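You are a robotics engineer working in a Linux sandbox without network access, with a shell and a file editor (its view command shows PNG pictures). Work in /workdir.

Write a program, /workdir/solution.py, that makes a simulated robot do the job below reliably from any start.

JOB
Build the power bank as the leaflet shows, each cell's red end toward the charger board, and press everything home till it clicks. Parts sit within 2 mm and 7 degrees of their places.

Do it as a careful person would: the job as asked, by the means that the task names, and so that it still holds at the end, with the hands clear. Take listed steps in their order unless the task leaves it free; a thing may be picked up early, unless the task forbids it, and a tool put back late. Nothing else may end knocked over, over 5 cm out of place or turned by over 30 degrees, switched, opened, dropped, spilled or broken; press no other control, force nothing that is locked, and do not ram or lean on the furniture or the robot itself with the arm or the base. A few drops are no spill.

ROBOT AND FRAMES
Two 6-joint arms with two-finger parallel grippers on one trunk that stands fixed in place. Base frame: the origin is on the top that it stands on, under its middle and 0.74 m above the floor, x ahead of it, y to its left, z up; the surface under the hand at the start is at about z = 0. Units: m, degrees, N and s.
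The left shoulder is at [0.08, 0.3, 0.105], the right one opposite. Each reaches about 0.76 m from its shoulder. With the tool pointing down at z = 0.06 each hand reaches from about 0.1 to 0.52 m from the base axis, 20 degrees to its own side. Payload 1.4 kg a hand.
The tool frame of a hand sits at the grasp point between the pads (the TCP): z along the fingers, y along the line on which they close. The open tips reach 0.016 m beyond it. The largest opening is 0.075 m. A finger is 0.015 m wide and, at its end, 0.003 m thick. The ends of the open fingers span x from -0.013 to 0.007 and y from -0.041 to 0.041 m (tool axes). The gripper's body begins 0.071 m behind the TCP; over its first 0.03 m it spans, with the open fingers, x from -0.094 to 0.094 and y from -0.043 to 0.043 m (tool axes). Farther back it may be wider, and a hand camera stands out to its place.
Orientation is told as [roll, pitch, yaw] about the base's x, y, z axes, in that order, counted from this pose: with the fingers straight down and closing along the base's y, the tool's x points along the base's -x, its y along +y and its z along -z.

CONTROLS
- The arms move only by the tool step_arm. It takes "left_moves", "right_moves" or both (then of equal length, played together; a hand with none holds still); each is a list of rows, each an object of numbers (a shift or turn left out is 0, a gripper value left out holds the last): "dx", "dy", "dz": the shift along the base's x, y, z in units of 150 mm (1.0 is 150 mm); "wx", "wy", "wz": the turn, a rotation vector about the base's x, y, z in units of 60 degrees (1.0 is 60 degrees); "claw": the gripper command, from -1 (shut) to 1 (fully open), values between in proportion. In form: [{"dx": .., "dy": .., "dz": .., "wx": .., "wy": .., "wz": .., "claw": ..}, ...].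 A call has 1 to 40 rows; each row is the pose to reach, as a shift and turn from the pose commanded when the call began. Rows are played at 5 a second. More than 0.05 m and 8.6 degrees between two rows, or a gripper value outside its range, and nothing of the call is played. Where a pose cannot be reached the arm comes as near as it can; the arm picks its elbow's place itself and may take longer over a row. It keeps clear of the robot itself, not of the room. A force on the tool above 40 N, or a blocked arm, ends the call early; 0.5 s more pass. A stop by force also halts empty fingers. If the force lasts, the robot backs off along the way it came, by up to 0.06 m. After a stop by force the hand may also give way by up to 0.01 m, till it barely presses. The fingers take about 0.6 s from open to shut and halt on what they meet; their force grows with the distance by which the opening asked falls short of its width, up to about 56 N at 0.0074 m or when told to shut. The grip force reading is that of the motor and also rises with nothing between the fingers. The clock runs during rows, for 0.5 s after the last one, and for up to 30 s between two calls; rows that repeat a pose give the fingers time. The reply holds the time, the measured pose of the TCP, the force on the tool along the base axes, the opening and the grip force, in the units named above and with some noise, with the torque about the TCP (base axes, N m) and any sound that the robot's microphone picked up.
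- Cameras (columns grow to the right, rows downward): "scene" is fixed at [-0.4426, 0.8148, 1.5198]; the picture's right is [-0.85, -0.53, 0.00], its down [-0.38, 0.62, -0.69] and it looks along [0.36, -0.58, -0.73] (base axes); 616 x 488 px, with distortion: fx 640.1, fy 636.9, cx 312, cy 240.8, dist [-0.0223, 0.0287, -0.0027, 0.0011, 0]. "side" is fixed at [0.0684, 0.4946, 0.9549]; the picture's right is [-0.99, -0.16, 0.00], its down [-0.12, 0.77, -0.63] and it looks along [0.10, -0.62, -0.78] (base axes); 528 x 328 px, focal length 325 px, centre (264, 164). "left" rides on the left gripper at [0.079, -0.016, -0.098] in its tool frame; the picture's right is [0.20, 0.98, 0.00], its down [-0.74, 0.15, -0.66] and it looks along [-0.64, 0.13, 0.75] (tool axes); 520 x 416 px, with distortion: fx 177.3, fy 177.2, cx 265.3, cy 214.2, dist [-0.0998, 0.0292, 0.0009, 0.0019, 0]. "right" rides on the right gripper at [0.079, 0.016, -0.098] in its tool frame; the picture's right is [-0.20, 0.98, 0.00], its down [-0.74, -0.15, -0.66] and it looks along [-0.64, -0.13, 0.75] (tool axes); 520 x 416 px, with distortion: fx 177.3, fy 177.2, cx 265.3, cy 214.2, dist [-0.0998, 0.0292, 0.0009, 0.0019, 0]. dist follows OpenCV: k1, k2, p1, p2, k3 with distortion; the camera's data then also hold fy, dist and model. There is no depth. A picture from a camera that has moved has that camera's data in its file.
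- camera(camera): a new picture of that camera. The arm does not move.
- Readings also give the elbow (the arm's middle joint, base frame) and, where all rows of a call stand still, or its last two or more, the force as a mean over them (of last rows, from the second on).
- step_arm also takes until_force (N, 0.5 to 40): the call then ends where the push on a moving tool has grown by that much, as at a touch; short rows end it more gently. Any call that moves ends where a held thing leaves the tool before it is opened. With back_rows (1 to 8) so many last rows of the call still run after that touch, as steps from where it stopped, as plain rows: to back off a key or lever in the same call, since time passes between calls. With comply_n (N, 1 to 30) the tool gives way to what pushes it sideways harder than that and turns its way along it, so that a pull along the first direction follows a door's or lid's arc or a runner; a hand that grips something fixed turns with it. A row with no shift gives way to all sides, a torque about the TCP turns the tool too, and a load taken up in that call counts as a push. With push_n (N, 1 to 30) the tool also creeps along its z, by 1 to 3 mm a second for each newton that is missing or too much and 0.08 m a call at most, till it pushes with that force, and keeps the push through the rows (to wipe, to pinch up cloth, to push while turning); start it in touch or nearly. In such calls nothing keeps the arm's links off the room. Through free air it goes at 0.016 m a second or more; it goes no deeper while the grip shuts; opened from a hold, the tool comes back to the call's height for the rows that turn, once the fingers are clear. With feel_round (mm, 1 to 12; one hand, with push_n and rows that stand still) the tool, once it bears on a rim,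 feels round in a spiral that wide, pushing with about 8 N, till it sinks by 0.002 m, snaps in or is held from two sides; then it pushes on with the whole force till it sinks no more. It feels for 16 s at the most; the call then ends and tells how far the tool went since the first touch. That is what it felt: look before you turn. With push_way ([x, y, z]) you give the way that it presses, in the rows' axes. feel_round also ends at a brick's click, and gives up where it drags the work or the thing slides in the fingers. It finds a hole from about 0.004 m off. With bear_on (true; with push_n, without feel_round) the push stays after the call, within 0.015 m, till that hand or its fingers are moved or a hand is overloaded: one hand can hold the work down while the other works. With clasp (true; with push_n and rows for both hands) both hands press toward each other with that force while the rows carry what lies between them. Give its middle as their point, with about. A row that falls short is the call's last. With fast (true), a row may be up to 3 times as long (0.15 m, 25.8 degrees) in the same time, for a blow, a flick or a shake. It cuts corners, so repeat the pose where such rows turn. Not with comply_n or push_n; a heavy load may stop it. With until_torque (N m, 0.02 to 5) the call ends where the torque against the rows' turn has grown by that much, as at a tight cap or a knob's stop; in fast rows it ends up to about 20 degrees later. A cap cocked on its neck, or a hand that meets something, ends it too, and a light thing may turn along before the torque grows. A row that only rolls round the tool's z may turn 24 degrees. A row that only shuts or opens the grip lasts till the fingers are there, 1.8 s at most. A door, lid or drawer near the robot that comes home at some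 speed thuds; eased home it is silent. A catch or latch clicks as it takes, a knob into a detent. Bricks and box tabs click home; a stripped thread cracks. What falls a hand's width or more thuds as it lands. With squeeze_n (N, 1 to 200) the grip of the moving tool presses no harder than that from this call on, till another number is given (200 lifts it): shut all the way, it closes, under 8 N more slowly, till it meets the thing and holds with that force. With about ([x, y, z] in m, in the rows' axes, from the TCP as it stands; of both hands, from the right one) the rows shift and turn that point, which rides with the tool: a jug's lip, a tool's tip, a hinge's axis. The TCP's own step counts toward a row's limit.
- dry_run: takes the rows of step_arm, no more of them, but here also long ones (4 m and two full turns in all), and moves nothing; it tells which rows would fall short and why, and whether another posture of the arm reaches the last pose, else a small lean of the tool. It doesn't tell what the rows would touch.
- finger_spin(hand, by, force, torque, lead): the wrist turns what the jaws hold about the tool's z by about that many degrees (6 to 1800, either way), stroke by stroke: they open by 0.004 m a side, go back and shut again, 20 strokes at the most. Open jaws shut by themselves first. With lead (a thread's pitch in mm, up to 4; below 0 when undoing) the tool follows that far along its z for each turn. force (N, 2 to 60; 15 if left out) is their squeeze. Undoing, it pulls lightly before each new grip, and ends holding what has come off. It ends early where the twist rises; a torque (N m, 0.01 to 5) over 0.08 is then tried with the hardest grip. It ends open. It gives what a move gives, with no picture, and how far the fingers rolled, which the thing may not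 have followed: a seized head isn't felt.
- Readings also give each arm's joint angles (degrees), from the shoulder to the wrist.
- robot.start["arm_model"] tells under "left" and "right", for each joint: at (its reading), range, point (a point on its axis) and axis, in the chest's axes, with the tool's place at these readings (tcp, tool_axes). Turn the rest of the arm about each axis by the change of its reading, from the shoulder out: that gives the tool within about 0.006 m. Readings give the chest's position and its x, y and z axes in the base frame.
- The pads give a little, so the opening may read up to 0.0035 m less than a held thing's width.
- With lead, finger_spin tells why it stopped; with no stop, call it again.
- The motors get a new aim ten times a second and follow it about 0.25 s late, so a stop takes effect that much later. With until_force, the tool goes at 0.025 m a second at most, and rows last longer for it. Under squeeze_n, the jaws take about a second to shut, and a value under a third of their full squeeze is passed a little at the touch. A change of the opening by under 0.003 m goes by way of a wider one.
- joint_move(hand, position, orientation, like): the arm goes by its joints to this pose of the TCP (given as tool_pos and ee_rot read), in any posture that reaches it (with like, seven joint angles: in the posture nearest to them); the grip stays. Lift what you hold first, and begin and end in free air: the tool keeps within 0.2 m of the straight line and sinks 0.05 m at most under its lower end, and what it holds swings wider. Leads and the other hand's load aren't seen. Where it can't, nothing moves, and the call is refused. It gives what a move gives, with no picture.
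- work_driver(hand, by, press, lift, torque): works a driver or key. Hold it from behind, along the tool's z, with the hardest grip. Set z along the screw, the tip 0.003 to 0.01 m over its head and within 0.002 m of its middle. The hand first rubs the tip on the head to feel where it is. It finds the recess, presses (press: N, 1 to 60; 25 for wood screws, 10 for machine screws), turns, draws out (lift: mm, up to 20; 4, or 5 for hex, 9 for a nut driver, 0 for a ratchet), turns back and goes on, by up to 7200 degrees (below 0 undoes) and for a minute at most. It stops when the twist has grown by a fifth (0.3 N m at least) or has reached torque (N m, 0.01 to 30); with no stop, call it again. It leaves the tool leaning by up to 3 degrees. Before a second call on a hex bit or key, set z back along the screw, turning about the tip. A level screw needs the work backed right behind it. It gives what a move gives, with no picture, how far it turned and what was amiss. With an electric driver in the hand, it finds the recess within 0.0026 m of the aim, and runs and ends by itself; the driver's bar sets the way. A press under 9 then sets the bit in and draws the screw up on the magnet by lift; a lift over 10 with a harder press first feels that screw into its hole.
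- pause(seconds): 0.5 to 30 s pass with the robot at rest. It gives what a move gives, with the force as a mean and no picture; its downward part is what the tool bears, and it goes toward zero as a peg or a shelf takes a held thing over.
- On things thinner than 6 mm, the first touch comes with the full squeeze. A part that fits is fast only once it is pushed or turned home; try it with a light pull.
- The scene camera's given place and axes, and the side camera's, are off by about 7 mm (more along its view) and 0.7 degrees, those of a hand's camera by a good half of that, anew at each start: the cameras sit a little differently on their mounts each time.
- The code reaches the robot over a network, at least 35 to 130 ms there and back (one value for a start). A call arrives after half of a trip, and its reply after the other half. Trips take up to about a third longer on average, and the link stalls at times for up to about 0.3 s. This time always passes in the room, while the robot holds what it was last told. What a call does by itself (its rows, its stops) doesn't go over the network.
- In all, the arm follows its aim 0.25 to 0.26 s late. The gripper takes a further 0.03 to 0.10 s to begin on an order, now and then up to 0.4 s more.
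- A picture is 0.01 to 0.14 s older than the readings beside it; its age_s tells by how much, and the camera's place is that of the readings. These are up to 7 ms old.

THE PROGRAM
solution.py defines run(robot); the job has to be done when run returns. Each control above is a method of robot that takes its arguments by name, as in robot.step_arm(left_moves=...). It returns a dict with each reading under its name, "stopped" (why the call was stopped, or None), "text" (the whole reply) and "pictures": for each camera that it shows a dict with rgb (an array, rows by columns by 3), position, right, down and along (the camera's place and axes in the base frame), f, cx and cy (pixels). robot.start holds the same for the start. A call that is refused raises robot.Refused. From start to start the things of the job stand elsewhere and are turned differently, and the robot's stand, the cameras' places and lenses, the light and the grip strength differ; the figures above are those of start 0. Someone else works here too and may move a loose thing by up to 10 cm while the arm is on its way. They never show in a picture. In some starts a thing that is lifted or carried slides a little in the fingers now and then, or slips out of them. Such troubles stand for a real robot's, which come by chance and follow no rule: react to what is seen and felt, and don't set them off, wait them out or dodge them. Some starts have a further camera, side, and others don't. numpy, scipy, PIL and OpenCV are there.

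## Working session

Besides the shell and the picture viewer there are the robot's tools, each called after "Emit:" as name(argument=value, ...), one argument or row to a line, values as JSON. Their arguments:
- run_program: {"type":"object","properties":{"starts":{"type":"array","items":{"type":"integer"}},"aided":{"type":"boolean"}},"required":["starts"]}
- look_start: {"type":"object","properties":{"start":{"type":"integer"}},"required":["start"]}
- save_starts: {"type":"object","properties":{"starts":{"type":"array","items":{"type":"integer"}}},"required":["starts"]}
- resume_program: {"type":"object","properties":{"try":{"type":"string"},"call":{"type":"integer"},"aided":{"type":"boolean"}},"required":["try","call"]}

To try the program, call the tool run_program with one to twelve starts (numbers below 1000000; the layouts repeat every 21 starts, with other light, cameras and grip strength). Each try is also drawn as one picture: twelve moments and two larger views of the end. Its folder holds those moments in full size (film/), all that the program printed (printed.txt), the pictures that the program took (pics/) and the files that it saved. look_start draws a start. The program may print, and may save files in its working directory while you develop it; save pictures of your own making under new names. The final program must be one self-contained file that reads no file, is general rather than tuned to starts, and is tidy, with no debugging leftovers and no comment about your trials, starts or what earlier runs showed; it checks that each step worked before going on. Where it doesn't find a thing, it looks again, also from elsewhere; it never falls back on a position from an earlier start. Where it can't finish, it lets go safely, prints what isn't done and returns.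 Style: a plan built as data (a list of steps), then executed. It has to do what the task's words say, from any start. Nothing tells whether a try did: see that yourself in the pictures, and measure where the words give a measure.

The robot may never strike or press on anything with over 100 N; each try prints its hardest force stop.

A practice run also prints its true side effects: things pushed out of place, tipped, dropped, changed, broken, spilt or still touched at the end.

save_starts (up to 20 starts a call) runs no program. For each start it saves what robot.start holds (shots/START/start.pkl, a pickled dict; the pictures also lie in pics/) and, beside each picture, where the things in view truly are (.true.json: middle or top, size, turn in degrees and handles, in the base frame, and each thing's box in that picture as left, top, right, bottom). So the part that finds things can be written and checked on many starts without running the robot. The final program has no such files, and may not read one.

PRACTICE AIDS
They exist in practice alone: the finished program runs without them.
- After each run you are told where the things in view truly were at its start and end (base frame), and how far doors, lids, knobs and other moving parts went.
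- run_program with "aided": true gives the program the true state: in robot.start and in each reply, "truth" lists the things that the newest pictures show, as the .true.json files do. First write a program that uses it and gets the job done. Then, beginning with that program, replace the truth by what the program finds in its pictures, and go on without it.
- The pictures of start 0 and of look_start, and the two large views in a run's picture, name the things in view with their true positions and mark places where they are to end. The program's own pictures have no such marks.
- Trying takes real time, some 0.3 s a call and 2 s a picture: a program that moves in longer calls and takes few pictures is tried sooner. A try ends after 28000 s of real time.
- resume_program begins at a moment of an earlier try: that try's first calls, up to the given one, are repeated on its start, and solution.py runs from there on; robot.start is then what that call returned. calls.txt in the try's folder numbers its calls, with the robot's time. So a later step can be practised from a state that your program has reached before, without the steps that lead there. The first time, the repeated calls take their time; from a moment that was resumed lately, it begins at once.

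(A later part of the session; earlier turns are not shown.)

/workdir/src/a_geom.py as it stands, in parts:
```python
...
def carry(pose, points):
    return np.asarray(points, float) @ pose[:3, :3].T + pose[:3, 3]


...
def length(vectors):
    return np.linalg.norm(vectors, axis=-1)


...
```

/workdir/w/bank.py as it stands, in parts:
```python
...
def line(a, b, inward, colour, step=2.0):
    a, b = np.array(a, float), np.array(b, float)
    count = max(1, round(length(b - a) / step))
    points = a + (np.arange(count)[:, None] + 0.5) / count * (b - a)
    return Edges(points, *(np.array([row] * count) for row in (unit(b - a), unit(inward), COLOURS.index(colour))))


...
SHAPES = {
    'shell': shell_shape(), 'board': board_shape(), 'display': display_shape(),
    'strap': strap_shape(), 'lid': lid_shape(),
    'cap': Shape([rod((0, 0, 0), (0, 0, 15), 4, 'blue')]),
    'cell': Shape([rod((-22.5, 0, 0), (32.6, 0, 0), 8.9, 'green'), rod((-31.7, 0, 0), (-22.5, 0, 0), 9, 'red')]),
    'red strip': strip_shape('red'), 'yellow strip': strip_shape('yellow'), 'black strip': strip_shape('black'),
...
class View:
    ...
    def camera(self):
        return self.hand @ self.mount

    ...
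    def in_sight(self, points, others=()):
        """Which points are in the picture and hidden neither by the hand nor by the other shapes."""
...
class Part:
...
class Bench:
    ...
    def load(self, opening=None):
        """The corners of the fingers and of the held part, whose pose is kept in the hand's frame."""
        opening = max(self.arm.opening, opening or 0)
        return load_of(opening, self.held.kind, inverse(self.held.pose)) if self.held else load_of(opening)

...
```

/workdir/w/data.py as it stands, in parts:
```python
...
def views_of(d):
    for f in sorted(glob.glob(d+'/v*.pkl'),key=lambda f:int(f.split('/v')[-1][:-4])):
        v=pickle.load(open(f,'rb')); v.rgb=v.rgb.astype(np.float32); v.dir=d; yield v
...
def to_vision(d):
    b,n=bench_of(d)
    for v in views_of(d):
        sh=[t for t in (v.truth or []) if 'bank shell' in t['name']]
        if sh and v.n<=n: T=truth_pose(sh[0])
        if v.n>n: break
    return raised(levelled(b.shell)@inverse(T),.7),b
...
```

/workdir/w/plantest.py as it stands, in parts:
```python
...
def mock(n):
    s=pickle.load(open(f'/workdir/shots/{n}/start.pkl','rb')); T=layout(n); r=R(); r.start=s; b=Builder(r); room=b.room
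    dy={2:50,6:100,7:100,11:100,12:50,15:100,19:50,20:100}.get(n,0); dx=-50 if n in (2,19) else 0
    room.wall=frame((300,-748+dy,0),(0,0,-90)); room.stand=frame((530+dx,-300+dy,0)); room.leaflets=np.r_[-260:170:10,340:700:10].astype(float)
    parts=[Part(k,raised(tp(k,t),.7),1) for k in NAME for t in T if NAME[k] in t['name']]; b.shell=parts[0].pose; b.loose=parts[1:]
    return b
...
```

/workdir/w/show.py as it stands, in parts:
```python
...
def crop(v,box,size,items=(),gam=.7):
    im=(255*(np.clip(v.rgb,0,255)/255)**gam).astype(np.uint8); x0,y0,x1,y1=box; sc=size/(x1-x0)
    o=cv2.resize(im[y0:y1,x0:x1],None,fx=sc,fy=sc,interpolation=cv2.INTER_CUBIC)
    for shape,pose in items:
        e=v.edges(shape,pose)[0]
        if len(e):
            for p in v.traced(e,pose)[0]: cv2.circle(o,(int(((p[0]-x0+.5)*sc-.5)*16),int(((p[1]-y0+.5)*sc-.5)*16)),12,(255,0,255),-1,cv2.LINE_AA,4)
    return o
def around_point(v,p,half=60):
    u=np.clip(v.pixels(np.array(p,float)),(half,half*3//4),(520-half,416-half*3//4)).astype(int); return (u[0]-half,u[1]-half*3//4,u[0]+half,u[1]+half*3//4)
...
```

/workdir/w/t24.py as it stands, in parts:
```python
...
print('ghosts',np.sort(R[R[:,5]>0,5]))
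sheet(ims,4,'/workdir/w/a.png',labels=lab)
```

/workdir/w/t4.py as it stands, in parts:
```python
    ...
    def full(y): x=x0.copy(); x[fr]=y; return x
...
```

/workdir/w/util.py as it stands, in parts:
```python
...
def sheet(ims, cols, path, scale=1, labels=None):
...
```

```bash
cd /workdir; cat src/i_work.py src/j_plan.py; cat w/hook.py
```

```text
# ---------------------------------------------------------------- the work

SQUEEZE = 15
RESTAGING = 16


@dataclass
class Step:
    """A part to put in.

    place: its seat in the shell's frame.
    stages: the poses, counted from the seat, through which it goes in; the first is clear of everything.
    presses: the points of it to press on, each with these forces (N) in turn.
    clicks: whether it clicks when it is home.
    peeps: how far aside to hold it for a look at the shell.
    """
    name: str
    kind: str
    place: tuple
    stages: list
    presses: list
    forces: tuple
    clicks: bool = True
    peeps: tuple = (0,)


class Builder(Bench):
    """Fetches the parts, puts them in and presses them home."""

    def seat(self, step):
        return self.shell @ frame(step.place)

    def landing(self, step, hold, grip):
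        return landing(self.room, step.kind, hold, grip, self.seat(step) @ step.stages[-1], self.assembly())

    def options(self, part, step):
        """Picks of the part, the easiest first, each with whether it lets the part go straight to its seat."""
        options, landings = [], {}
        for pick in itertools.islice(picks(self.room, part.kind, part.pose, self.others(part)), 32):
            key = pick.hold.tobytes()
            if key not in landings:
                landings[key] = self.landing(step, pick.hold, pick.grip)[0]
            failures = sum(np.allclose(pick.reach, reach) for reach in part.tried)
            options.append((pick.cost + 3 * failures + min(landings[key], RESTAGING), pick, landings[key] < np.inf))
        return [option[1:] for option in sorted(options, key=first)]

    def choose(self, step):
        """Finds a part for the step and looks at it closely; returns that part, its fit, and how to pick it."""
        for _ in range(8):
            part = self.find(step.kind)
            if fit := self.locate(part):
                for pick, _ in self.options(part, step)[:12]:
                    with contextlib.suppress(Unreachable):
                        self.way(part.pose @ pick.reach, pick.opening)
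                        part.tried.append(pick.reach)
                        return part, fit, pick
                part.worth = 0.01
        raise Trouble(f'no {step.kind} was found that can be reached')

    def close_in(self, part, far, pick):
        """Brings the open fingers to just over the part, and sights it from there."""
        def near():
            top = carry(part.pose, SHAPES[part.kind].corners)[:, 2].max()
            return drawn_back(part.pose @ pick.reach, load_of(pick.opening), top + 7)

        self.travel(near() @ frame((0, 0, -12)), pick.opening)
        for _ in range(3):
            self.arm.settle(near(), within=1.2)
            view = self.look()
            doubt = far.doubt + ARM_SLACK * (1, 1, 0.1, 0, 0, 1)
            close = view.fit(LOOKS[part.kind], far.pose, doubt, self.assembly(), reach=3)
            if close.seen > 0.3 and close.support < 0.3:
                raise Trouble(f'the {part.kind} has moved')
            if close.support > 0.68:
                part.pose = close.pose
            if length((inverse(view.hand) @ near())[:2, 3]) < 1.8:
                break

    def gripping(self, grip):
        return max(1.5, grip.width - 4.5) < self.arm.opening

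    def pick_up(self, part, pick):
        arm, hand, roomy = self.arm, part.pose @ pick.reach, pick.opening > pick.grip.width + 7
        arm.glide(hand, pace=6, shake=0.6 * roomy)
        if roomy and length(offset(arm.pose, hand)[:3]) > 1.8:
            arm.glide(hand, shake=1)
        if pick.grip.width < 6:
            arm.grip(pick.grip.width + 1.3, SQUEEZE)
        arm.grip(0, SQUEEZE)
        if not self.gripping(pick.grip) or arm.opening > pick.grip.width + 2 + 10 * abs(pick.reach[2, 1]):
            arm.grip(pick.opening)
            raise Trouble(f'the grip on the {part.kind} failed')
        slip = (inverse(hand) @ arm.pose)[:3, 3] * (1, 0, 1)
        self.loose.remove(part)
        self.held, self.grip = Part(part.kind, inverse(pick.hold @ frame(slip))), pick.grip
        arm.glide(raised(hand, 12))

    def bare_spots(self, radius):
        """Spots with that much bare table round them, the handiest first."""
        room = 5 * cv2.distanceTransform(np.pad(self.bare, 1).astype(np.uint8), cv2.DIST_L2, 5)[1:-1, 1:-1]
        for part in self.loose:
            room = np.minimum(room, SHAPES[part.kind].distance(carry(inverse(part.pose), TABLE + (0, 0, part.middle[2]))))
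        room = np.minimum(room, SHAPES['shell'].distance(carry(inverse(self.shell), TABLE)))
        cost = np.abs(length(TABLE - self.arm.chain.foot) - 250) / 60 + 2 * np.maximum(radius + 10 - room, 0) / 10
        cost[(room < radius) | (TABLE[..., 1] > -20)] = np.inf
        while np.isfinite(cost.min()):
            spot = TABLE[np.unravel_index(cost.argmin(), cost.shape)]
            cost[length(TABLE - spot) < 25] = np.inf
            yield spot

    def footprint_is_bare(self, kind, pose):
        corners = carry(pose, SHAPES[kind].corners)[:, :2]
        outline = cv2.convexHull(np.rint((corners - TABLE[0, 0, :2])[:, ::-1] / 5).astype(np.int32))
        under = cv2.dilate(cv2.fillConvexPoly(np.zeros(self.bare.shape, np.uint8), outline, 1), np.ones((5, 5)))
        return self.bare[under > 0].all()

    def resting_places(self, step):
        """Poses on the bare table for the held part, from which it can go straight to its seat."""
        kind, hold, load = self.held.kind, inverse(self.held.pose), self.load()
        narrow = np.ptp(SHAPES[kind].corners, axis=0)[:2].min() / 2
        for spot in itertools.islice(self.bare_spots(narrow + 12), 25):
            for turn in (90, -90, 65, -65, 115, -115, 0, 180, 35, -35, 145, -145):
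                pose = frame(spot, (0, 0, heading(spot - self.arm.chain.foot) + turn))
                pose = raised(pose, 0.7 - underside(kind, pose))
                if (self.footprint_is_bare(kind, pose) and self.room.strain(pose @ hold, load) < 4 and
                        self.room.strain(drawn_back(pose @ hold, load, CRUISE), load) < 4 and
                        finger_room(pose @ hold, (min(self.grip.width + 10, 75),), self.others()) > 2 and
                        any(straight for _, straight in self.options(Part(kind, pose), step)[:1])):
                    yield pose
                    break

    def put_down(self, step):
        """Lays the held part on the table."""
        kind = self.held.kind
        for pose in itertools.islice(self.resting_places(step), 8):
            with contextlib.suppress(Unreachable):
                self.way(pose @ inverse(self.held.pose), self.grip.width + 10)
                self.travel(raised(pose @ inverse(self.held.pose), CRUISE))
                view = self.look()
                self.sight_held(view, GRIPPED)
                under = carry(pose, SHAPES[kind].corners) * (1, 1, 0)
                shown = view.shows('table', under[view.in_sight(under, self.in_hand(view))])
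                if not len(shown) or shown.mean() > 0.8:
                    hand = pose @ inverse(self.held.pose)
                    hand = raised(hand, max(0, 0.5 - finger_room(hand, (self.grip.width,), [], 0)))
                    self.arm.glide(hand)
                    self.loose.append(Part(kind, pose, 20))
                    return self.let_go(hand, 10)
        raise Trouble(f'there is no room to lay the {kind} down')

    def fetch(self, step):
        """Gets a part into the hand so that it can go to its seat; returns its turn there."""
        for _ in range(3):
            if not self.held:
                part, far, pick = self.choose(step)
                self.close_in(part, far, pick)
                self.pick_up(part, pick)
            cost, turn = self.landing(step, inverse(self.held.pose), self.grip)
            if cost < np.inf:
                return turn
            self.put_down(step)
        raise Trouble(f'the {step.kind} cannot be turned to suit its seat')

    def hand_at(self, step, stage, turn):
        """The hand's pose for a stage of the step, as low as the fingers have room to go."""
        hand = self.seat(step) @ stage @ turn @ inverse(self.held.pose)
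        return raised(hand, min(22, drop_height(hand, self.grip, self.assembly())))

    def peep(self, step, turn, aside):
        """Carries the part over the shell, and sights both; returns the shell's pose."""
        for _ in range(3):
            hand = self.hand_at(step, frame((0, aside, 0)) @ step.stages[0], turn)
            self.travel(raised(hand, max(0, CRUISE - 2 - carry(hand, self.load())[:, 2].min())))
            view = self.look()
            if not self.sight_held(view, GRIPPED):
                raise Trouble(f'the {step.kind} is not where it was gripped')
            if self.sight_shell(view):
                return self.shell
            self.find_shell()
        raise Trouble('the shell is not seen from over the seat')

    def align(self, step, turn):
        """Brings the held part to just over its seat."""
        poses = [self.peep(step, turn, aside) for aside in step.peeps]
        if length(offset(poses[0], poses[-1])) > 5:
            raise Trouble('the shell has moved')
        self.shell = nudged(poses[0], offset(poses[-1], poses[0]) / 2)
        for _ in range(5):
            self.arm.settle(self.hand_at(step, step.stages[0], turn), within=0.5)
            view = self.look()
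            if not self.sight_held(view, STEADY) or not (any(step.peeps) or self.sight_shell(view)):
                raise Trouble(f'the {step.kind} or the shell has moved')
            if length(offset(view.hand, self.hand_at(step, step.stages[0], turn))[:2]) < 0.6:
                break

    def lower(self, hand):
        """Moves the held part on in short stretches, shaking it in; tells whether it got there."""
        start = self.arm.chain.pose(self.arm.goal)
        way = offset(hand, start)
        for share in np.linspace(0, 1, int(length(way[:3]) / 8) + 2)[1:]:
            pose = nudged(start, share * way)
            for shake in (0.6, 1):
                self.arm.glide(pose, pace=4, shake=shake)
                if self.arm.pose[2, 3] - pose[2, 3] < 3:
                    break
            else:
                return False
        return True

    def kept_in_grip(self):
        """Whether the held part has stayed put between the pads, as far as a picture tells."""
        before = self.held.pose
        self.sight_held(self.look(), STEADY, self.assembly())
        change = offset(self.held.pose, before)
        return length(change[:3]) < 2.5 and length(change[3:]) < 6

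    def let_go(self, hand, slack):
        self.arm.grip(self.grip.width + slack)
        self.held = None
        self.arm.glide(drawn_back(hand, self.load(), 36))

    def insert(self, step, turn):
        self.align(step, turn)
        hands = [self.hand_at(step, stage, turn) for stage in step.stages[1:]]
        clicks = self.arm.clicks
        if not (all(map(self.lower, hands)) and self.kept_in_grip()) and self.arm.clicks <= clicks:
            raise Trouble(f'the {step.kind} does not go in')
        self.placed = True
        self.let_go(hands[-1], self.grip.slack)

    def pressing_pose(self, step, point):
        now, load = self.arm.pose, load_of(0)
        hands = [self.seat(step) @ Grip(point, yaw, 0, -2).hold(pitch) for yaw in range(0, 360, 90) for pitch in either_way((0, 12, 24))]
        return min(hands, key=lambda hand: self.room.strain(hand, load) + length(offset(hand, now)[3:]) / 60 +
                   angle_between(hand[:3, 2], -UP) / 6 + 9 * (finger_room(hand, (0,), self.assembly()) < 0.3))

    def press(self, step, point, clicks):
        """Presses on a point of the part with the shut fingertips, harder each time, until it clicks.

        Tells whether the fingertips met the part at the height that it has on its seat.
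        """
        arm, hand, load = self.arm, self.pressing_pose(step, point), load_of(0)
        near = drawn_back(hand, load, max(hand[2, 3] + 8, 26))
        if length(offset(near, arm.pose)[3:]) > 30:
            self.travel(drawn_back(hand, load, CRUISE), 0)
        arm.settle(near, 0, within=1)
        arm.glide(hand, pace=4)
        level = True
        for force in step.forces:
            if arm.clicks > clicks or not level:
                break
            arm.push(hand, force)
            level = -4.5 < arm.pose[2, 3] - hand[2, 3] < 3.5
        arm.play([arm.solve(hand)])
        arm.glide(drawn_back(hand, load, 36))
        return level

    def fasten(self, step, clicks):
        """Presses the placed part home; tells whether it is there."""
        for point in step.presses:
            if self.arm.clicks > clicks:
                break
            self.sight_shell(self.look())
            if not self.press(step, point, clicks):
                break
            if not step.clicks:
                return True
        return self.arm.clicks > clicks

    def examine(self, step):
        """Looks at a part that did not go home. Unless it lies well, it counts as loose again."""
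        self.find_shell()
        part = Part(step.kind, self.seat(step), 20, askew=True)
        self.loose.append(part)
        if self.locate(part):
            error = offset(part.pose, self.seat(step))
            if length(error[:2]) < 1.8 and error[2] < 3 and angle_between(part.pose[:3, 0], self.shell[:3, 0]) < 6:
                return self.loose.remove(part)
        self.placed = False

    def recover(self):
        """After a mishap: takes note of a lost part, rises clear, and finds the arm's aim again."""
        arm = self.arm
        if self.held and not self.gripping(self.grip):
            self.loose.append(Part(self.held.kind, levelled(arm.pose @ self.held.pose, min(LEVELS[self.held.kind])), 20))
            self.held = None
        with contextlib.suppress(Trouble):
            if not self.held and arm.opening > 1.5:
                arm.grip(arm.opening + 3)
            arm.settle(drawn_back(arm.pose, self.load(), CRUISE), within=1, tries=4)

    def do(self, step):
        """Carries a step out, trying again after each mishap."""
        self.placed, clicks = False, self.arm.clicks
        for _ in range(8):
            try:
                if not self.placed:
                    turn = self.fetch(step)
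                    clicks = self.arm.clicks
                    self.insert(step, turn)
                if self.fasten(step, clicks):
                    return self.seated.append(Part(step.kind, frame(step.place)))
                self.examine(step)
            except Trouble as trouble:
                print(f'{step.name}: {trouble}')
                self.recover()
        raise Trouble(f'the {step.name} could not be put in')

    def stand_clear(self, step):
        """Lays down what the hand still holds, and lifts the hand away."""
        if self.held:
            with contextlib.suppress(Trouble):
                self.put_down(step)
        with contextlib.suppress(Trouble):
            next(self.looks_from([raised(pose, 30) for pose in self.outlooks(FIRST_LOOKS)]), None)


# ---------------------------------------------------------------- the plan

GENTLY = (3, 5, 6.5, 8, 9.5, 11, 13, 15, 18)
FIRMLY = (4, 8, 12, 16, 20, 24)


def straight_down(height):
    return [frame((0, 0, height)), frame()]


def one_end_first(way):
    """A cell has little room between the strips: one end dips in and slides up to its strip, then the rest follows."""
    return [frame((way * x, 0, z), (0, way * 8, 0)) for x, z in ((-3, 24.5), (-3, 14.5), (2, 14.5), (2, 5))]


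def make_plan():
    """The leaflet's steps, in its order."""
    plan = [Step('charger board', 'board', (-73.7, 0, 8.4), straight_down(20), [(0, 3, 1.6)], FIRMLY),
            Step('button cap', 'cap', (-68.3, -11.3, 12.7), [frame((0, 0, 9)), frame((0, 0, 0.8))], [(0, 0, 15)], GENTLY),
            Step('display', 'display', (-73.6, 3, 9.6), straight_down(19), [(0, 0, 15.2)], GENTLY)]
    plan += [Step(kind, kind, (x, 0, 3.9), straight_down(24), [(0, 12, 17)], (4, 8, 12), clicks=False)
             for kind, x in (('red strip', -56), ('yellow strip', 14), ('black strip', 84))]
    plan += [Step(f'{lane} cell of the {row} row', 'cell', (x, y, 12.9), one_end_first(way), [(0, 0, 9)], FIRMLY)
             for row, x, way in (('first', -21, -1), ('second', 49, 1))
             for lane, y in (('middle', 0), ('right', -22.05), ('left', 22.05))]
    plan += [Step(f'{row} strap', 'strap', (x, 0, 17.7), straight_down(10), [(0, 0, 6)], FIRMLY)
             for row, x in (('first', -21), ('second', 49))]
    return plan + [Step('lid', 'lid', (0, 0, 21), straight_down(9), [(0, 0, 5.4), (-50, 0, 5.4), (60, 0, 5.4)], FIRMLY,
                        peeps=(45, -45))]


def run(robot):
    builder, plan = Builder(robot), make_plan()
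    try:
        builder.get_bearings()
        while plan:
            builder.do(plan[0])
            print(f'{plan.pop(0).name}: in place')
    except (Trouble, robot.Refused) as trouble:
        print(f'Stopped: {trouble}. Not done: {", ".join(step.name for step in plan)}.')
    builder.stand_clear(plan[0] if plan else None)
"""Development harness: logging, checkpoints, overlays."""
import sys; sys.path.insert(0,'/workdir/w')
import pickle, time, os, traceback
import bank
from bank import *
np.set_printoptions(precision=2,suppress=True,linewidth=200)
class Proxy:
    def __init__(s,robot,n=0): s.r=robot; s.n=n; s.start=robot.start; s.Refused=robot.Refused; s.t=0; s.truth=None
    def step_arm(s,**k):
        s.n+=1; r=s.r.step_arm(**k); s.t=r['t']; s.last=r
        s.odd(r)
        return r
    def odd(s,r):
        extra=[l for l in r['text'].split('\n') if not l.startswith(('left_','right_','chest','t:','truth','right joints allow','left joints allow','stops so far')) and l.strip()]
        if r.get('stopped') or extra: log('   !!',r.get('stopped'),extra[:4])
    def camera(s,**k):
        s.n+=1; r=s.r.camera(**k); s.lastcam=r; s.truth=r.get('truth')
        if 'heard' in r['text']: log('  !! in camera call',[l for l in r['text'].split('\n') if 'heard' in l])
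        return r
    def dry_run(s,**k):
        s.n+=1; r=s.r.dry_run(**k)
        if 'fall short' in r['text']: log('   ?? dry',len(k['right_moves']),r['text'].replace('\n',' ')[:230])
        if 'heard' in r['text']: log('  !! in dry run',r['text'])
        return r
    def pause(s,**k): s.n+=1; return s.r.pause(**k)
RAW=[False]; P=[None]; DEPTH=[0]; F=[None]; VIEWS=[]
def log(*a):
    if P[0] is None: return
    if F[0] is None: F[0]=open('log.txt','w')
    print('[%d %.0fs]'%(P[0].n,P[0].t),*a,file=F[0],flush=True)
def short(x):
    if isinstance(x,np.ndarray) and x.shape==(4,4): return 'P(%.1f,%.1f,%.1f h%.1f t%.1f)'%(*x[:3,3],heading(x[:3,0]),min(angle_between(x[:3,2],UP),angle_between(x[:3,2],-UP)))
    if isinstance(x,Part): return '%s@%s'%(x.kind,short(x.pose))
    if isinstance(x,Step): return x.name
    if isinstance(x,View): return 'v%d'%getattr(x,'n',-1)
    if isinstance(x,Pick): return 'Pick(%s y%d w%.0f o%.0f c%.1f)'%(short(x.reach),x.grip.yaw,x.grip.width,x.opening,x.cost)
    if isinstance(x,Fit): return 'Fit(%s s%.2f v%.2f)'%(short(x.pose),x.support,x.seen)
    if isinstance(x,(list,tuple)): return '('+' '.join(short(i) for i in x[:6])+')' if len(x)<=6 else '[%d]'%len(x)
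    if isinstance(x,np.ndarray): return str(x.round(2)) if x.size<=24 else 'arr'
    if isinstance(x,(float,np.floating)): return '%.2f'%x
    return str(x)[:40]
def trace(cls,name,after=None):
    if not hasattr(cls,name): return
    f=getattr(cls,name)
    def g(self,*a,**k):
        before=' '.join(short(x) for x in a)+' '+' '.join('%s=%s'%(n,short(x)) for n,x in k.items()); DEPTH[0]+=1
        try: r=f(self,*a,**k)
        except Trouble as e:
            DEPTH[0]-=1; log(' '*DEPTH[0]+name,before,'TROUBLE',e); raise
        DEPTH[0]-=1; log(' '*DEPTH[0]+name,before,'->',short(r),after(self,a,k,r) if after else ''); return r
    setattr(cls,name,g)
_look=Bench.look
def look(self):
    v=_look(self); v.n=P[0].n; v.fits=[]; v.truth=P[0].truth; VIEWS.append(v); return v
Bench.look=look
_fit=View.fit
def fit(self,shape,*a,**k):
    f=_fit(self,shape,*a,**k)
    if hasattr(self,'fits'): self.fits.append(([n for n,s in [*SHAPES.items(),*LOOKS.items()] if s is shape][0],f))
    return f
View.fit=fit
def flush():
    for v in VIEWS:
        w=View(np.clip(v.rgb,0,255).round().astype(np.uint8),v.lens,v.joints,v.hand,v.mount,v.opening); w.n,w.fits,w.truth=v.n,v.fits,v.truth
        pickle.dump(w,open('v%d.pkl'%v.n,'wb'))
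    VIEWS.clear()
def save(b,tag):
    r=b.robot; b.robot=b.arm.robot=None; pickle.dump((b,r.n),open('state_%s.pkl'%tag,'wb')); b.robot=b.arm.robot=r; flush(); log('=== SAVED',tag,'call',r.n)
def recal(b,run):
    import glob
    V=[pickle.load(open(f,'rb')) for f in sorted(glob.glob('/workdir/runs/%s/v*.pkl'%run))]
    for v in V: v.rgb=v.rgb.astype(np.float32)
    b.calibrate(V); b.loose=[p for p in b.loose if p.worth>.2]
def start(robot,state=None):
    if state:
        b,n=pickle.load(open('/workdir/runs/'+state,'rb')); P[0]=b.robot=b.arm.robot=Proxy(robot,n); return b
    P[0]=Proxy(robot); return Builder(P[0])
lastfit=lambda s,a,k,r: short(a[0].fits[-1][1]) if a[0].fits else ''
err=lambda s,a,k,r: 'err %s F %s'%(short(offset(s.pose,a[0])),short(s.force))
for n in ('choose','pick_up','align','insert','press','find','put_down','let_go','recover','fetch','sight_loose','lower','find_shell','fasten','examine','kept_in_grip','stand_clear'): trace(Builder,n)
trace(Builder,'close_in',lambda s,a,k,r:'END '+short(VIEWS[-1].fits[-1][1])); trace(Bench,'locate',lambda s,a,k,r:versus(s,a[0].kind,a[0].pose) if r else '')
trace(Bench,'calibrate',lambda s,a,k,r:short(s.shell)+short(s.arm.chain.errors))
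trace(Chain,'calibrate'); trace(Room,'measure',lambda s,a,k,r:short(s.wall)+short(s.stand)+str([(int(a),int(b)) for a,b in zip(s.leaflets,s.leaflets[1:]) if b-a>11]))
trace(Bench,'fit_mount',lambda s,a,k,r:short(offset(s.mount,s.given)))
trace(Bench,'get_bearings',lambda s,a,k,r:'\n'+'\n'.join('     %s %.2f'%(short(p),p.worth) for p in s.loose))
trace(Bench,'sight_shell',lastfit); trace(Bench,'sight_held',lambda s,a,k,r:lastfit(s,a,k,r)+' held '+short(s.held.pose)+' '+versus(s,s.held.kind,a[0].hand@s.held.pose))
trace(Arm,'settle',err); trace(Arm,'glide',err); trace(Arm,'push',err); trace(Arm,'grip',lambda s,a,k,r:'%.1f at %s'%(s.opening,short(s.pose)))
NAME={'shell':'shell','lid':'bank lid','cell':'green cell','strap':'strap','board':'charger','display':'display','cap':'button cap','red strip':'red contact','yellow strip':'yellow contact','black strip':'black contact'}
def true_in_shell(kind,near,truth=None):
    truth=truth or P[0].truth or []; sh=[t for t in truth if 'bank shell' in t['name']]
    if not sh: return 'no shell'
    sh=sh[0]; S=frame(1000*np.array(sh['centre'])-(0,0,12),(0,0,sh['yaw']))
    c=[(carry(inverse(S),1000*np.array(t['centre'])),t) for t in truth if NAME[kind] in t['name']]
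    if not c: return 'none'
    p,t=min(c,key=lambda x:length(x[0]-near)); return 'TRUE (%.1f,%.1f,%.1f) y%.0f t%.0f foot%.0f'%(*p,wrapped(t['yaw']-sh['yaw']),t['tilt'],1000*t['foot_top_z'][0])
def versus(b,kind,pose):
    if P[0] is None: return ''
    L=inverse(b.shell)@pose; m=carry(L,SHAPES[kind].middle)
    return 'EST (%.1f,%.1f,%.1f) y%.0f t%.0f '%(*m,heading(L[:3,0]),angle_between(L[:3,2],UP))+true_in_shell(kind,m)
def guarded(f):
    def run(robot):
        t=time.time()
        try: f(robot)
        except Exception: log(traceback.format_exc()); print(traceback.format_exc()[-600:])
        flush(); print('calls',P[0].n,'sim %.0f real %.0f cpu %.0f'%(P[0].t,time.time()-t,time.process_time()))
    return run

def report(b):
    """True state of everything in the shell."""
    truth=P[0].truth or []; sh=[t for t in truth if 'bank shell' in t['name']]
    if not sh: return 'no shell'
    sh=sh[0]; S=frame(1000*np.array(sh['centre'])-(0,0,12),(0,0,sh['yaw'])); out=['shell %s %s'%(sh['centre'],sh['yaw'])]
    for t in truth:
        p=carry(inverse(S),1000*np.array(t['centre']))
        if t is not sh and abs(p[0])<100 and abs(p[1])<40: out.append('%s(%.0f,%.0f,%.0f y%.0f t%.0f)'%(t['name'].split()[-1] if 'strip' not in t['name'] else t['name'].split()[0],*p,wrapped(t['yaw']-sh['yaw']),t['tilt']))
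    return ' '.join(out)
def explore(b,first=0,last=99):
    for k,step in enumerate(make_plan()):
        if not first<=k<=last: continue
        try: b.do(step)
        except Trouble as e:
            log('STEP FAILED',step.name,e)
            if b.held: log('still holding'); save(b,k+1); return
        b.look(); log('STATE',step.name,report(b)); save(b,k+1)
    b.stand_clear(None)
_recover=Builder.recover
def recover(s):
    log('MISHAP',sys.exc_info()[1]); _recover(s)
Builder.recover=recover
```

```bash
cd /workdir; cat w/ed.py w/plantest.py w/t41.py w/lay.py w/mk.sh; cd w; python lay.py 2>&1 | head -50
```

```text
def sub(f,a,b):
    f='/workdir/src/'+f; s=open(f).read(); assert s.count(a)==1,(f,a,s.count(a)); open(f,'w').write(s.replace(a,b))
def between(f,a,b,new):
    f='/workdir/src/'+f; s=open(f).read(); i=s.index(a); j=s.index(b,i) if b else len(s); open(f,'w').write(s[:i]+new+s[j:])
from lay import *
NAME={'shell':'shell','lid':'bank lid','cell':'green cell','strap':'strap','board':'charger','display':'display','cap':'button cap','red strip':'red contact','yellow strip':'yellow contact','black strip':'black contact'}
def tp(kind,t):
    P=truth_pose(t)
    if kind=='cell': P[2,3]=1000*t['centre'][2]
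    return P
class R: pass
def mock(n):
    s=pickle.load(open(f'/workdir/shots/{n}/start.pkl','rb')); T=layout(n); r=R(); r.start=s; b=Builder(r); room=b.room
    dy={2:50,6:100,7:100,11:100,12:50,15:100,19:50,20:100}.get(n,0); dx=-50 if n in (2,19) else 0
    room.wall=frame((300,-748+dy,0),(0,0,-90)); room.stand=frame((530+dx,-300+dy,0)); room.leaflets=np.r_[-260:170:10,340:700:10].astype(float)
    parts=[Part(k,raised(tp(k,t),.7),1) for k in NAME for t in T if NAME[k] in t['name']]; b.shell=parts[0].pose; b.loose=parts[1:]
    return b
if __name__=='__main__':
  for n in map(int,sys.argv[1:] or range(21)):
    b=mock(n); t0=time.time(); out=[]
    for step in make_plan():
        mine=sorted([p for p in b.loose if p.kind==step.kind],key=lambda p:length(p.pose[:2,3]-b.shell[:2,3]))
        if not mine: out.append(step.kind+':-'); continue
        p=mine[0]; o=b.options(p,step); V=b.vantages(p,[]); b.loose.remove(p)
        tl=lambda pk:round(angle_between(pk.reach[:3,2],-UP)); nv='' if len(V)>5 else '/V%d'%len(V)
        if o and o[0][1]: out.append('%s%s%s'%(step.kind[:2],'/t%d'%tl(o[0][0]) if tl(o[0][0]) else '',nv))
        else: out.append('%s:%s%s'%(step.kind[:3].upper(),'STAGE/t%d'%tl(o[0][0]) if o else 'NONE%s'%p.pose[:2,3].round(),nv))
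        b.seated.append(Part(step.kind,frame(step.place)))
    print(n,'%.0fs'%(time.time()-t0),' '.join(out),flush=True)
from plantest import *
plan=make_plan()
def costs(b,S):
    out=[]
    for st in plan:
        best=np.inf
        for g in GRIPS[st.kind]:
            if g.fits and g.cost==0:
                for tw in twins(st.kind,np.eye(4))[::3 if st.kind=='cap' else 1]:
                    best=min(best,b.room.strain(S@frame(st.place)@tw@g.hold(),load_of(g.width,st.kind,g.hold())))
        out.append(best)
    return np.array(out)
for n in range(21):
    b=mock(n); t=time.time(); c=costs(b,b.shell); v=b.shell[:3,3]-b.arm.chain.foot
    print(n,'r%.0f b%.0f yaw%.0f'%(length(v),heading(v),wrapped(heading(b.shell[:3,0])-heading(v))),c.round(1),'%.1fs'%(time.time()-t))
b=mock(4)
for r in (130,150,170,200,250,300):
    print(r,[(y,round(costs(b,frame(b.arm.chain.foot+(r,0,0),(0,0,y))).max(),1)) for y in range(-180,180,30)])
from dev import *
import json,glob
def layout(n):
    T={}
    for m in (n,n+21):
      for f in glob.glob(f'/workdir/shots/{m}/pics/*.true.json'):
        for t in json.load(open(f))['things']: T[(t['name'],round(t['centre'][0],2),round(t['centre'][1],2))]=t
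      if T: break
    return list(T.values())
if __name__=='__main__':
  for n in range(21):
    s=pickle.load(open(f'shots/{n}/start.pkl','rb')); T=layout(n)
    def f(key): return ' '.join('(%d,%d,%d%s)'%(1000*t['centre'][0],1000*t['centre'][1],t['yaw'],'' if key in('shell','lid','charger') else ' z%d'%(1000*t['foot_top_z'][0])) for t in T if key in t['name'])
    far=max([t for t in T if 'green cell' in t['name']],key=lambda t:np.hypot(t['centre'][0]-.06,t['centre'][1]+.3))
    print(n,len(T),'L',np.round(s['left_tool_pos'],2),'sh',f('shell'),'lid',f('bank lid'),'bd',f('charger'),'blk',f('black contact'),'cap',f('button cap'),'dis',f('display'),'str',f('strap'),'far',np.round(far['centre'][:2],2))
cat /workdir/src/*.py > /workdir/w/bank.py
Traceback (most recent call last):
  File "/workdir/w/lay.py", line 12, in <module>
    s=pickle.load(open(f'shots/{n}/start.pkl','rb')); T=layout(n)
                  ~~~~^^^^^^^^^^^^^^^^^^^^^^^^^^^^^
FileNotFoundError: [Errno 2] No such file or directory: 'shots/0/start.pkl'
```

View /workdir/start0/pics/000_scene.png

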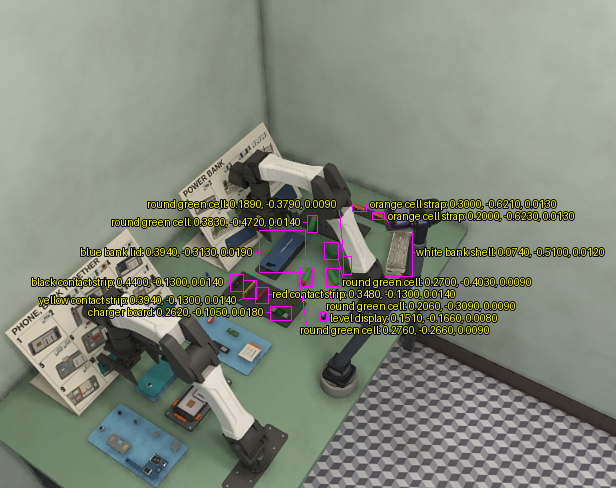

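```bash
cd /workdir; ls -d runs/035* | tr '\n' ' '; for d in runs/035*; do echo -n "$d: "; ls $d/state_*.pkl 2>/dev/null | wc -l; done; grep -h "STATE" runs/035_start20/log.txt | tail -1; grep -h "STATE" runs/035_start15/log.txt | tail -1; cat > w/t44.py <<'E'
from plantest import *
def top(n):
    b=mock(n); img=np.full((760,560,3),235,np.uint8)
    px=lambda p:np.c_[p[:,0]+20,20-p[:,1]].astype(np.int32)
    col={'shell':(90,90,90),'lid':(200,80,0),'cell':(0,150,0),'strap':(0,120,255),'board':(0,90,0),'display':(0,0,0),'cap':(255,0,0),'red strip':(0,0,255),'yellow strip':(0,200,200),'black strip':(40,40,40)}
    for p in b.loose+[Part('shell',b.shell)]:
        cv2.fillConvexPoly(img,cv2.convexHull(px(carry(p.pose,SHAPES[p.kind].corners))),col[p.kind])
    cv2.circle(img,tuple(px(carry(b.shell,[(-74,0,0)]))[0].tolist()),8,(0,255,0),-1)
    for r in (40,150,250,350,450): cv2.circle(img,(80,320),r,(170,170,170),1)
    cv2.line(img,(0,int(20-b.room.wall[1,3])),(560,int(20-b.room.wall[1,3])),(0,0,0),2)
    cv2.putText(img,str(n),(10,40),0,1.2,(0,0,0),2)
    return cv2.resize(img,None,fx=.55,fy=.55,interpolation=cv2.INTER_AREA)
L=[top(int(n)) for n in sys.argv[1:]]
cv2.imwrite('/workdir/w/a.png',np.vstack([np.hstack(L[i:i+4]) for i in range(0,len(L),4)]))
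E
cd w; sh mk.sh; python t44.py 0 1 8 9 16 19 20 6
```

```text
runs/035_start0 runs/035_start1 runs/035_start10 runs/035_start13 runs/035_start14 runs/035_start15 runs/035_start17 runs/035_start2 runs/035_start20 runs/035_start6 runs/035_start7 runs/035_start9 runs/035_start0: 0
runs/035_start1: 2
runs/035_start10: 8
runs/035_start13: 11
runs/035_start14: 9
runs/035_start15: 16
runs/035_start17: 11
runs/035_start2: 16
runs/035_start20: 16
runs/035_start6: 0
runs/035_start7: 2
runs/035_start9: 2
[697 1090s] STATE second strap shell [0.207, -0.251, 0.012] 107.0 red(-57,-0,12 y-180 t0) yellow(14,0,12 y-179 t0) black(84,-0,12 y-180 t0) board(-74,-0,13 y0 t0) display(-73,3,17 y0 t0) cap(-68,-12,20 y-63 t0) cell(49,-22,13 y0 t2) cell(-21,22,13 y0 t134) cell(48,22,13 y1 t0) cell(48,-0,13 y0 t2) cell(-21,-22,13 y0 t0) cell(-21,0,13 y0 t6) strap(48,-0,21 y-180 t0) strap(-21,0,21 y-180 t0)
[1048 1414s] STATE second strap shell [0.288, -0.198, 0.012] -86.0 red(-56,1,12 y0 t0) yellow(14,0,12 y0 t0) black(84,0,12 y0 t0) board(-73,1,13 y-1 t0) display(-73,4,17 y179 t0) cap(-68,-10,20 y-160 t0) cell(50,22,13 y0 t4) cell(-20,22,13 y0 t10) cell(-22,-22,13 y0 t126) cell(-21,0,13 y0 t22) cell(49,-0,13 y-1 t25) cell(49,-22,13 y0 t10) strap(49,-0,22 y-1 t0) strap(-21,0,21 y-1 t0)
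```

View /workdir/w/a.png

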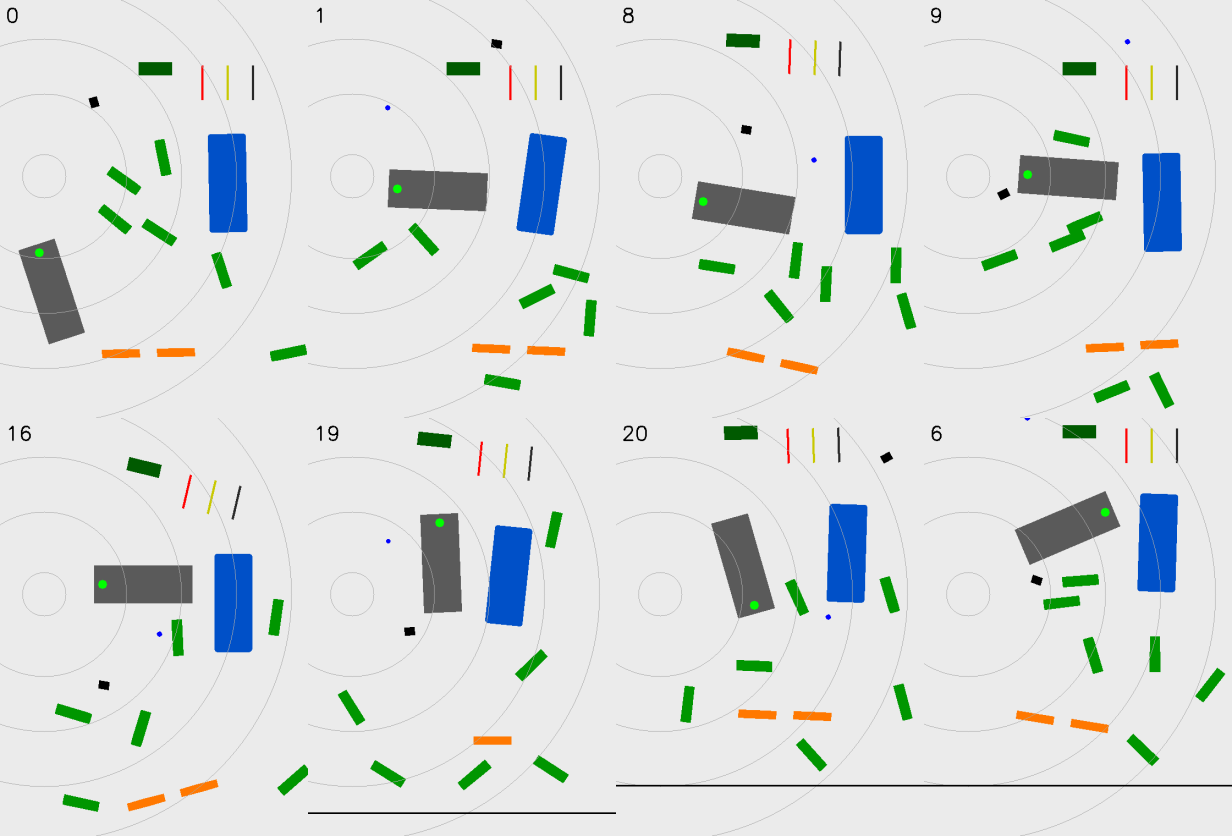

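```bash
cd /workdir/w; python t41.py 2>&1 | cut -c1-190
```

```text
0 r210 b-86 yaw14 [inf 1.  2.2 1.1 1.2 1.3 0.4 0.4 0.4 0.3 0.4 0.2 1.1 1.2 0.2] 0.1s
1 r158 b-9 yaw7 [inf inf inf inf 1.3 1.3 inf inf inf 0.2 0.3 0.1 3.5 1.3 3.2] 0.1s
2 r189 b9 yaw-98 [1.  0.3 0.4 0.4 0.2 0.3 1.2 1.2 1.2 1.3 1.3 1.3 0.2 0.3 1.2] 0.1s
3 r219 b8 yaw-101 [1.  0.3 0.5 0.4 0.2 0.2 1.2 1.2 1.2 1.4 1.4 1.4 0.3 0.1 1.2] 0.1s
4 r221 b-5 yaw-85 [1.2 0.2 0.2 0.2 0.2 0.4 1.4 1.4 1.5 1.2 1.1 1.2 0.1 0.3 1.3] 0.1s
5 r233 b1 yaw-92 [1.1 0.3 0.3 0.3 0.1 0.3 1.3 1.3 1.4 1.3 1.3 1.3 0.2 0.2 1.3] 0.1s
6 r217 b34 yaw169 [0.2 0.2 1.3 1.2 1.2 2.9 0.3 0.3 0.2 0.5 0.4 1.  1.2 1.2 0.2] 0.1s
7 r209 b26 yaw62 [1.3 0.2 0.2 0.2 0.5 0.7 1.1 1.1 1.  0.9 0.9 0.8 0.4 0.6 0.9] 0.1s
8 r163 b-21 yaw12 [inf inf inf inf 1.2 1.3 inf inf inf 0.3 0.3 0.2 2.2 1.2 2.3] 0.1s
9 r182 b-1 yaw-3 [inf 2.8 inf inf 1.3 1.4 1.7 2.7 0.8 0.2 0.2 0.2 1.5 1.3 0.3] 0.1s
10 r213 b-7 yaw-91 [1.1 0.3 0.3 0.3 0.1 0.3 1.3 1.3 1.4 1.3 1.2 1.3 0.1 0.2 1.3] 0.1s
11 r195 b23 yaw-86 [1.1 0.3 0.3 0.2 0.2 0.4 1.4 1.4 1.4 1.2 1.1 1.2 0.1 0.3 1.3] 0.1s
12 r231 b12 yaw-93 [1.1 0.3 0.3 0.3 0.1 0.3 1.3 1.3 1.4 1.3 1.3 1.3 0.2 0.2 1.3] 0.1s
13 r225 b-7 yaw-84 [1.2 0.2 0.2 0.2 0.2 0.4 1.4 1.4 1.5 1.2 1.1 1.2 0.1 0.3 1.3] 0.1s
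14 r222 b-3 yaw-83 [1.2 0.2 0.2 0.2 0.2 0.4 1.4 1.4 1.4 1.2 1.1 1.2 0.1 0.3 1.3] 0.1s
15 r249 b22 yaw-111 [0.9 0.2 0.6 0.5 0.3 0.1 1.1 1.  1.1 1.3 1.3 1.3 0.4 0.2 1.1] 0.1s
16 r181 b6 yaw-6 [inf 4.  inf 5.8 1.3 1.4 1.5 2.8 0.7 0.2 0.1 0.3 1.5 1.3 0.3] 0.1s
17 r208 b-8 yaw-74 [1.3 0.2 0.1 0.1 0.3 0.6 1.3 1.2 1.3 1.  1.  1.1 0.2 0.4 1.1] 0.1s
18 r221 b-2 yaw-103 [1.  0.3 0.5 0.4 0.2 0.2 1.2 1.1 1.2 1.4 1.4 1.5 0.3 0.1 1.2] 0.1s
19 r171 b19 yaw-107 [0.8 0.2 0.6 0.5 0.5 1.6 1.1 1.  1.1 1.5 3.2 1.4 0.4 1.4 1.1] 0.1s
20 r159 b19 yaw87 [1.  0.4 1.1 0.7 1.2 0.5 1.5 1.3 3.5 1.1 1.2 1.3 2.7 0.4 1.6] 0.1s
130 [(-180, np.float64(inf)), (-150, np.float64(inf)), (-120, np.float64(inf)), (-90, np.float64(inf)), (-60, np.float64(inf)), (-30, np.float64(inf)), (0, np.float64(inf)), (30, np.float64(
150 [(-180, np.float64(inf)), (-150, np.float64(inf)), (-120, np.float64(inf)), (-90, np.float64(inf)), (-60, np.float64(inf)), (-30, np.float64(inf)), (0, np.float64(inf)), (30, np.float64(
170 [(-180, np.float64(inf)), (-150, np.float64(inf)), (-120, np.float64(inf)), (-90, np.float64(1.8)), (-60, np.float64(inf)), (-30, np.float64(inf)), (0, np.float64(inf)), (30, np.float64(
200 [(-180, np.float64(inf)), (-150, np.float64(4.0)), (-120, np.float64(1.2)), (-90, np.float64(1.4)), (-60, np.float64(1.3)), (-30, np.float64(1.6)), (0, np.float64(inf)), (30, np.float64(
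250 [(-180, np.float64(1.5)), (-150, np.float64(1.1)), (-120, np.float64(1.2)), (-90, np.float64(1.4)), (-60, np.float64(1.2)), (-30, np.float64(1.1)), (0, np.float64(1.5)), (30, np.float64(
300 [(-180, np.float64(1.5)), (-150, np.float64(1.1)), (-120, np.float64(1.2)), (-90, np.float64(1.5)), (-60, np.float64(1.2)), (-30, np.float64(1.2)), (0, np.float64(1.6)), (30, np.float64(
```

```bash
cd /workdir; cat w/show.py w/data.py; grep -n "cap" runs/035_start7/log.txt | head -24 | cut -c1-200
```

```text
from dev import *
import glob
def load(run,n):
    r,s=str(run).split('_') if '_' in str(run) else (run,'*')
    d=glob.glob('/workdir/runs/%03d_start%s'%(int(r),s))[0]; v=pickle.load(open(f'{d}/v{n}.pkl','rb')); v.rgb=v.rgb.astype(np.float32); return v
def crop(v,box,size,items=(),gam=.7):
    im=(255*(np.clip(v.rgb,0,255)/255)**gam).astype(np.uint8); x0,y0,x1,y1=box; sc=size/(x1-x0)
    o=cv2.resize(im[y0:y1,x0:x1],None,fx=sc,fy=sc,interpolation=cv2.INTER_CUBIC)
    for shape,pose in items:
        e=v.edges(shape,pose)[0]
        if len(e):
            for p in v.traced(e,pose)[0]: cv2.circle(o,(int(((p[0]-x0+.5)*sc-.5)*16),int(((p[1]-y0+.5)*sc-.5)*16)),12,(255,0,255),-1,cv2.LINE_AA,4)
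    return o
def around_point(v,p,half=60):
    u=np.clip(v.pixels(np.array(p,float)),(half,half*3//4),(520-half,416-half*3//4)).astype(int); return (u[0]-half,u[1]-half*3//4,u[0]+half,u[1]+half*3//4)
if __name__=='__main__':
    # show.py run_start n1,n2 [x0,y0,x1,y1 | @x,y,z,half] [raw|both]
    run=sys.argv[1]; ns=sys.argv[2].split(','); spec=sys.argv[3] if len(sys.argv)>3 else '110,40,410,260'; ims=[];lab=[]
    both=len(sys.argv)>4 and sys.argv[4]=='both'; raw=len(sys.argv)>4 and sys.argv[4]=='raw'
    for n in ns:
        v=load(run,n); last={}
        if spec[0]=='@': q=list(map(float,spec[1:].split(','))); box=around_point(v,q[:3],int(q[3]))
        else: box=tuple(map(int,spec.split(',')))
        for k,f in v.fits:
            if k not in last or f.support>=last[k].support-.1: last[k]=f
        size=600 if len(ns)*(1+both)<=4 else 420
        if both or raw: ims.append(crop(v,box,size)); lab.append(n)
        if not raw: ims.append(crop(v,box,size,[(SHAPES[k],f.pose) for k,f in last.items() if f.support>.3])); lab.append(n)
    sheet(ims,min(len(ims),2 if size==600 else 3),'/workdir/w/a.png',labels=lab)
from show import *
from hook import NAME
def views_of(d):
    for f in sorted(glob.glob(d+'/v*.pkl'),key=lambda f:int(f.split('/v')[-1][:-4])):
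        v=pickle.load(open(f,'rb')); v.rgb=v.rgb.astype(np.float32); v.dir=d; yield v
def tpose(kind,t):
    P=truth_pose(t)
    if kind=='cell': P[2,3]=1000*t['centre'][2]
    return P
def bench_of(d,tag=0):
    return pickle.load(open(d+'/state_%s.pkl'%tag,'rb'))
def to_vision(d):
    b,n=bench_of(d)
    for v in views_of(d):
        sh=[t for t in (v.truth or []) if 'bank shell' in t['name']]
        if sh and v.n<=n: T=truth_pose(sh[0])
        if v.n>n: break
    return raised(levelled(b.shell)@inverse(T),.7),b
def true_parts(v,M,kind): return [M@tpose(kind,t) for t in (v.truth or []) if NAME[kind] in t['name'] and (t['tilt']<10 or kind=='cell')]
```

```bash
cd /workdir; cat > w/t45.py <<'E'
from data import *
d='/workdir/runs/035_start7'; M,b=to_vision(d); out=[]
for v in views_of(d):
    c=[t for t in (v.truth or []) if 'button cap' in t['name']]
    if c:
        p=carry(M,1000*np.array(c[0]['centre'])); r=length(p-v.camera[:3,3])
        if v.in_sight(p[None])[0]: out.append((r,v,p,c[0]))
out.sort(key=lambda o:o[0]); print(out[0][3], [(o[1].n,round(o[0])) for o in out])
sheet([crop(v,around_point(v,p,24),380) for r,v,p,c in out[:6]],3,'/workdir/w/a.png',labels=[str(o[1].n) for o in out[:6]])
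E
cd w; python t45.py; tail -5 ../runs/035_start7/log.txt | cut -c1-200; python - <<'E'
import json,glob
for n in range(40):
    for f in glob.glob(f'/workdir/shots/{n}/pics/*.true.json'):
        for t in json.load(open(f))['things']:
            if t.get('tilt',0)>8 and 'cell' not in t['name'].split()[-1] and t['centre'][1]<0: print(n,t['name'],t['centre'],t['yaw'],t['tilt'])
E
```

```text
{'name': 'blue button cap', 'centre': [0.417, -0.348, 0.004], 'size': [0.008, 0.008, 0.015], 'yaw': -4.0, 'tilt': 90, 'foot_top_z': [-0.001, 0.009]} [(54, 218), (27, 273), (18, 281), (57, 281), (24, 315), (15, 320), (9, 325), (12, 329), (6, 346), (42, 350), (45, 358), (30, 361), (3, 383)]
[118 119s]  settle P(294.6,-2.4,48.8 h-81.8 t1.0) within=1 tries=4 -> None err [-0.41  0.32 -0.09  0.1   0.01  0.1 ] F [ 0.5  0.3 -0.2]
[118 119s] recover   -> None 
[118 119s] STEP FAILED charger board the charger board could not be put in
[118 119s] still holding
[118 119s] === SAVED 1 call 118
7 blue button cap [0.417, -0.348, 0.004] -4.0 90
7 blue button cap [0.417, -0.348, 0.004] -4.0 90
7 blue button cap [0.417, -0.348, 0.004] -4.0 90
7 blue button cap [0.417, -0.348, 0.004] -4.0 90
28 blue button cap [0.417, -0.348, 0.004] -4.0 90
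28 blue button cap [0.417, -0.348, 0.004] -4.0 90
28 blue button cap [0.417, -0.348, 0.004] -4.0 90
28 blue button cap [0.417, -0.348, 0.004] -4.0 90
```

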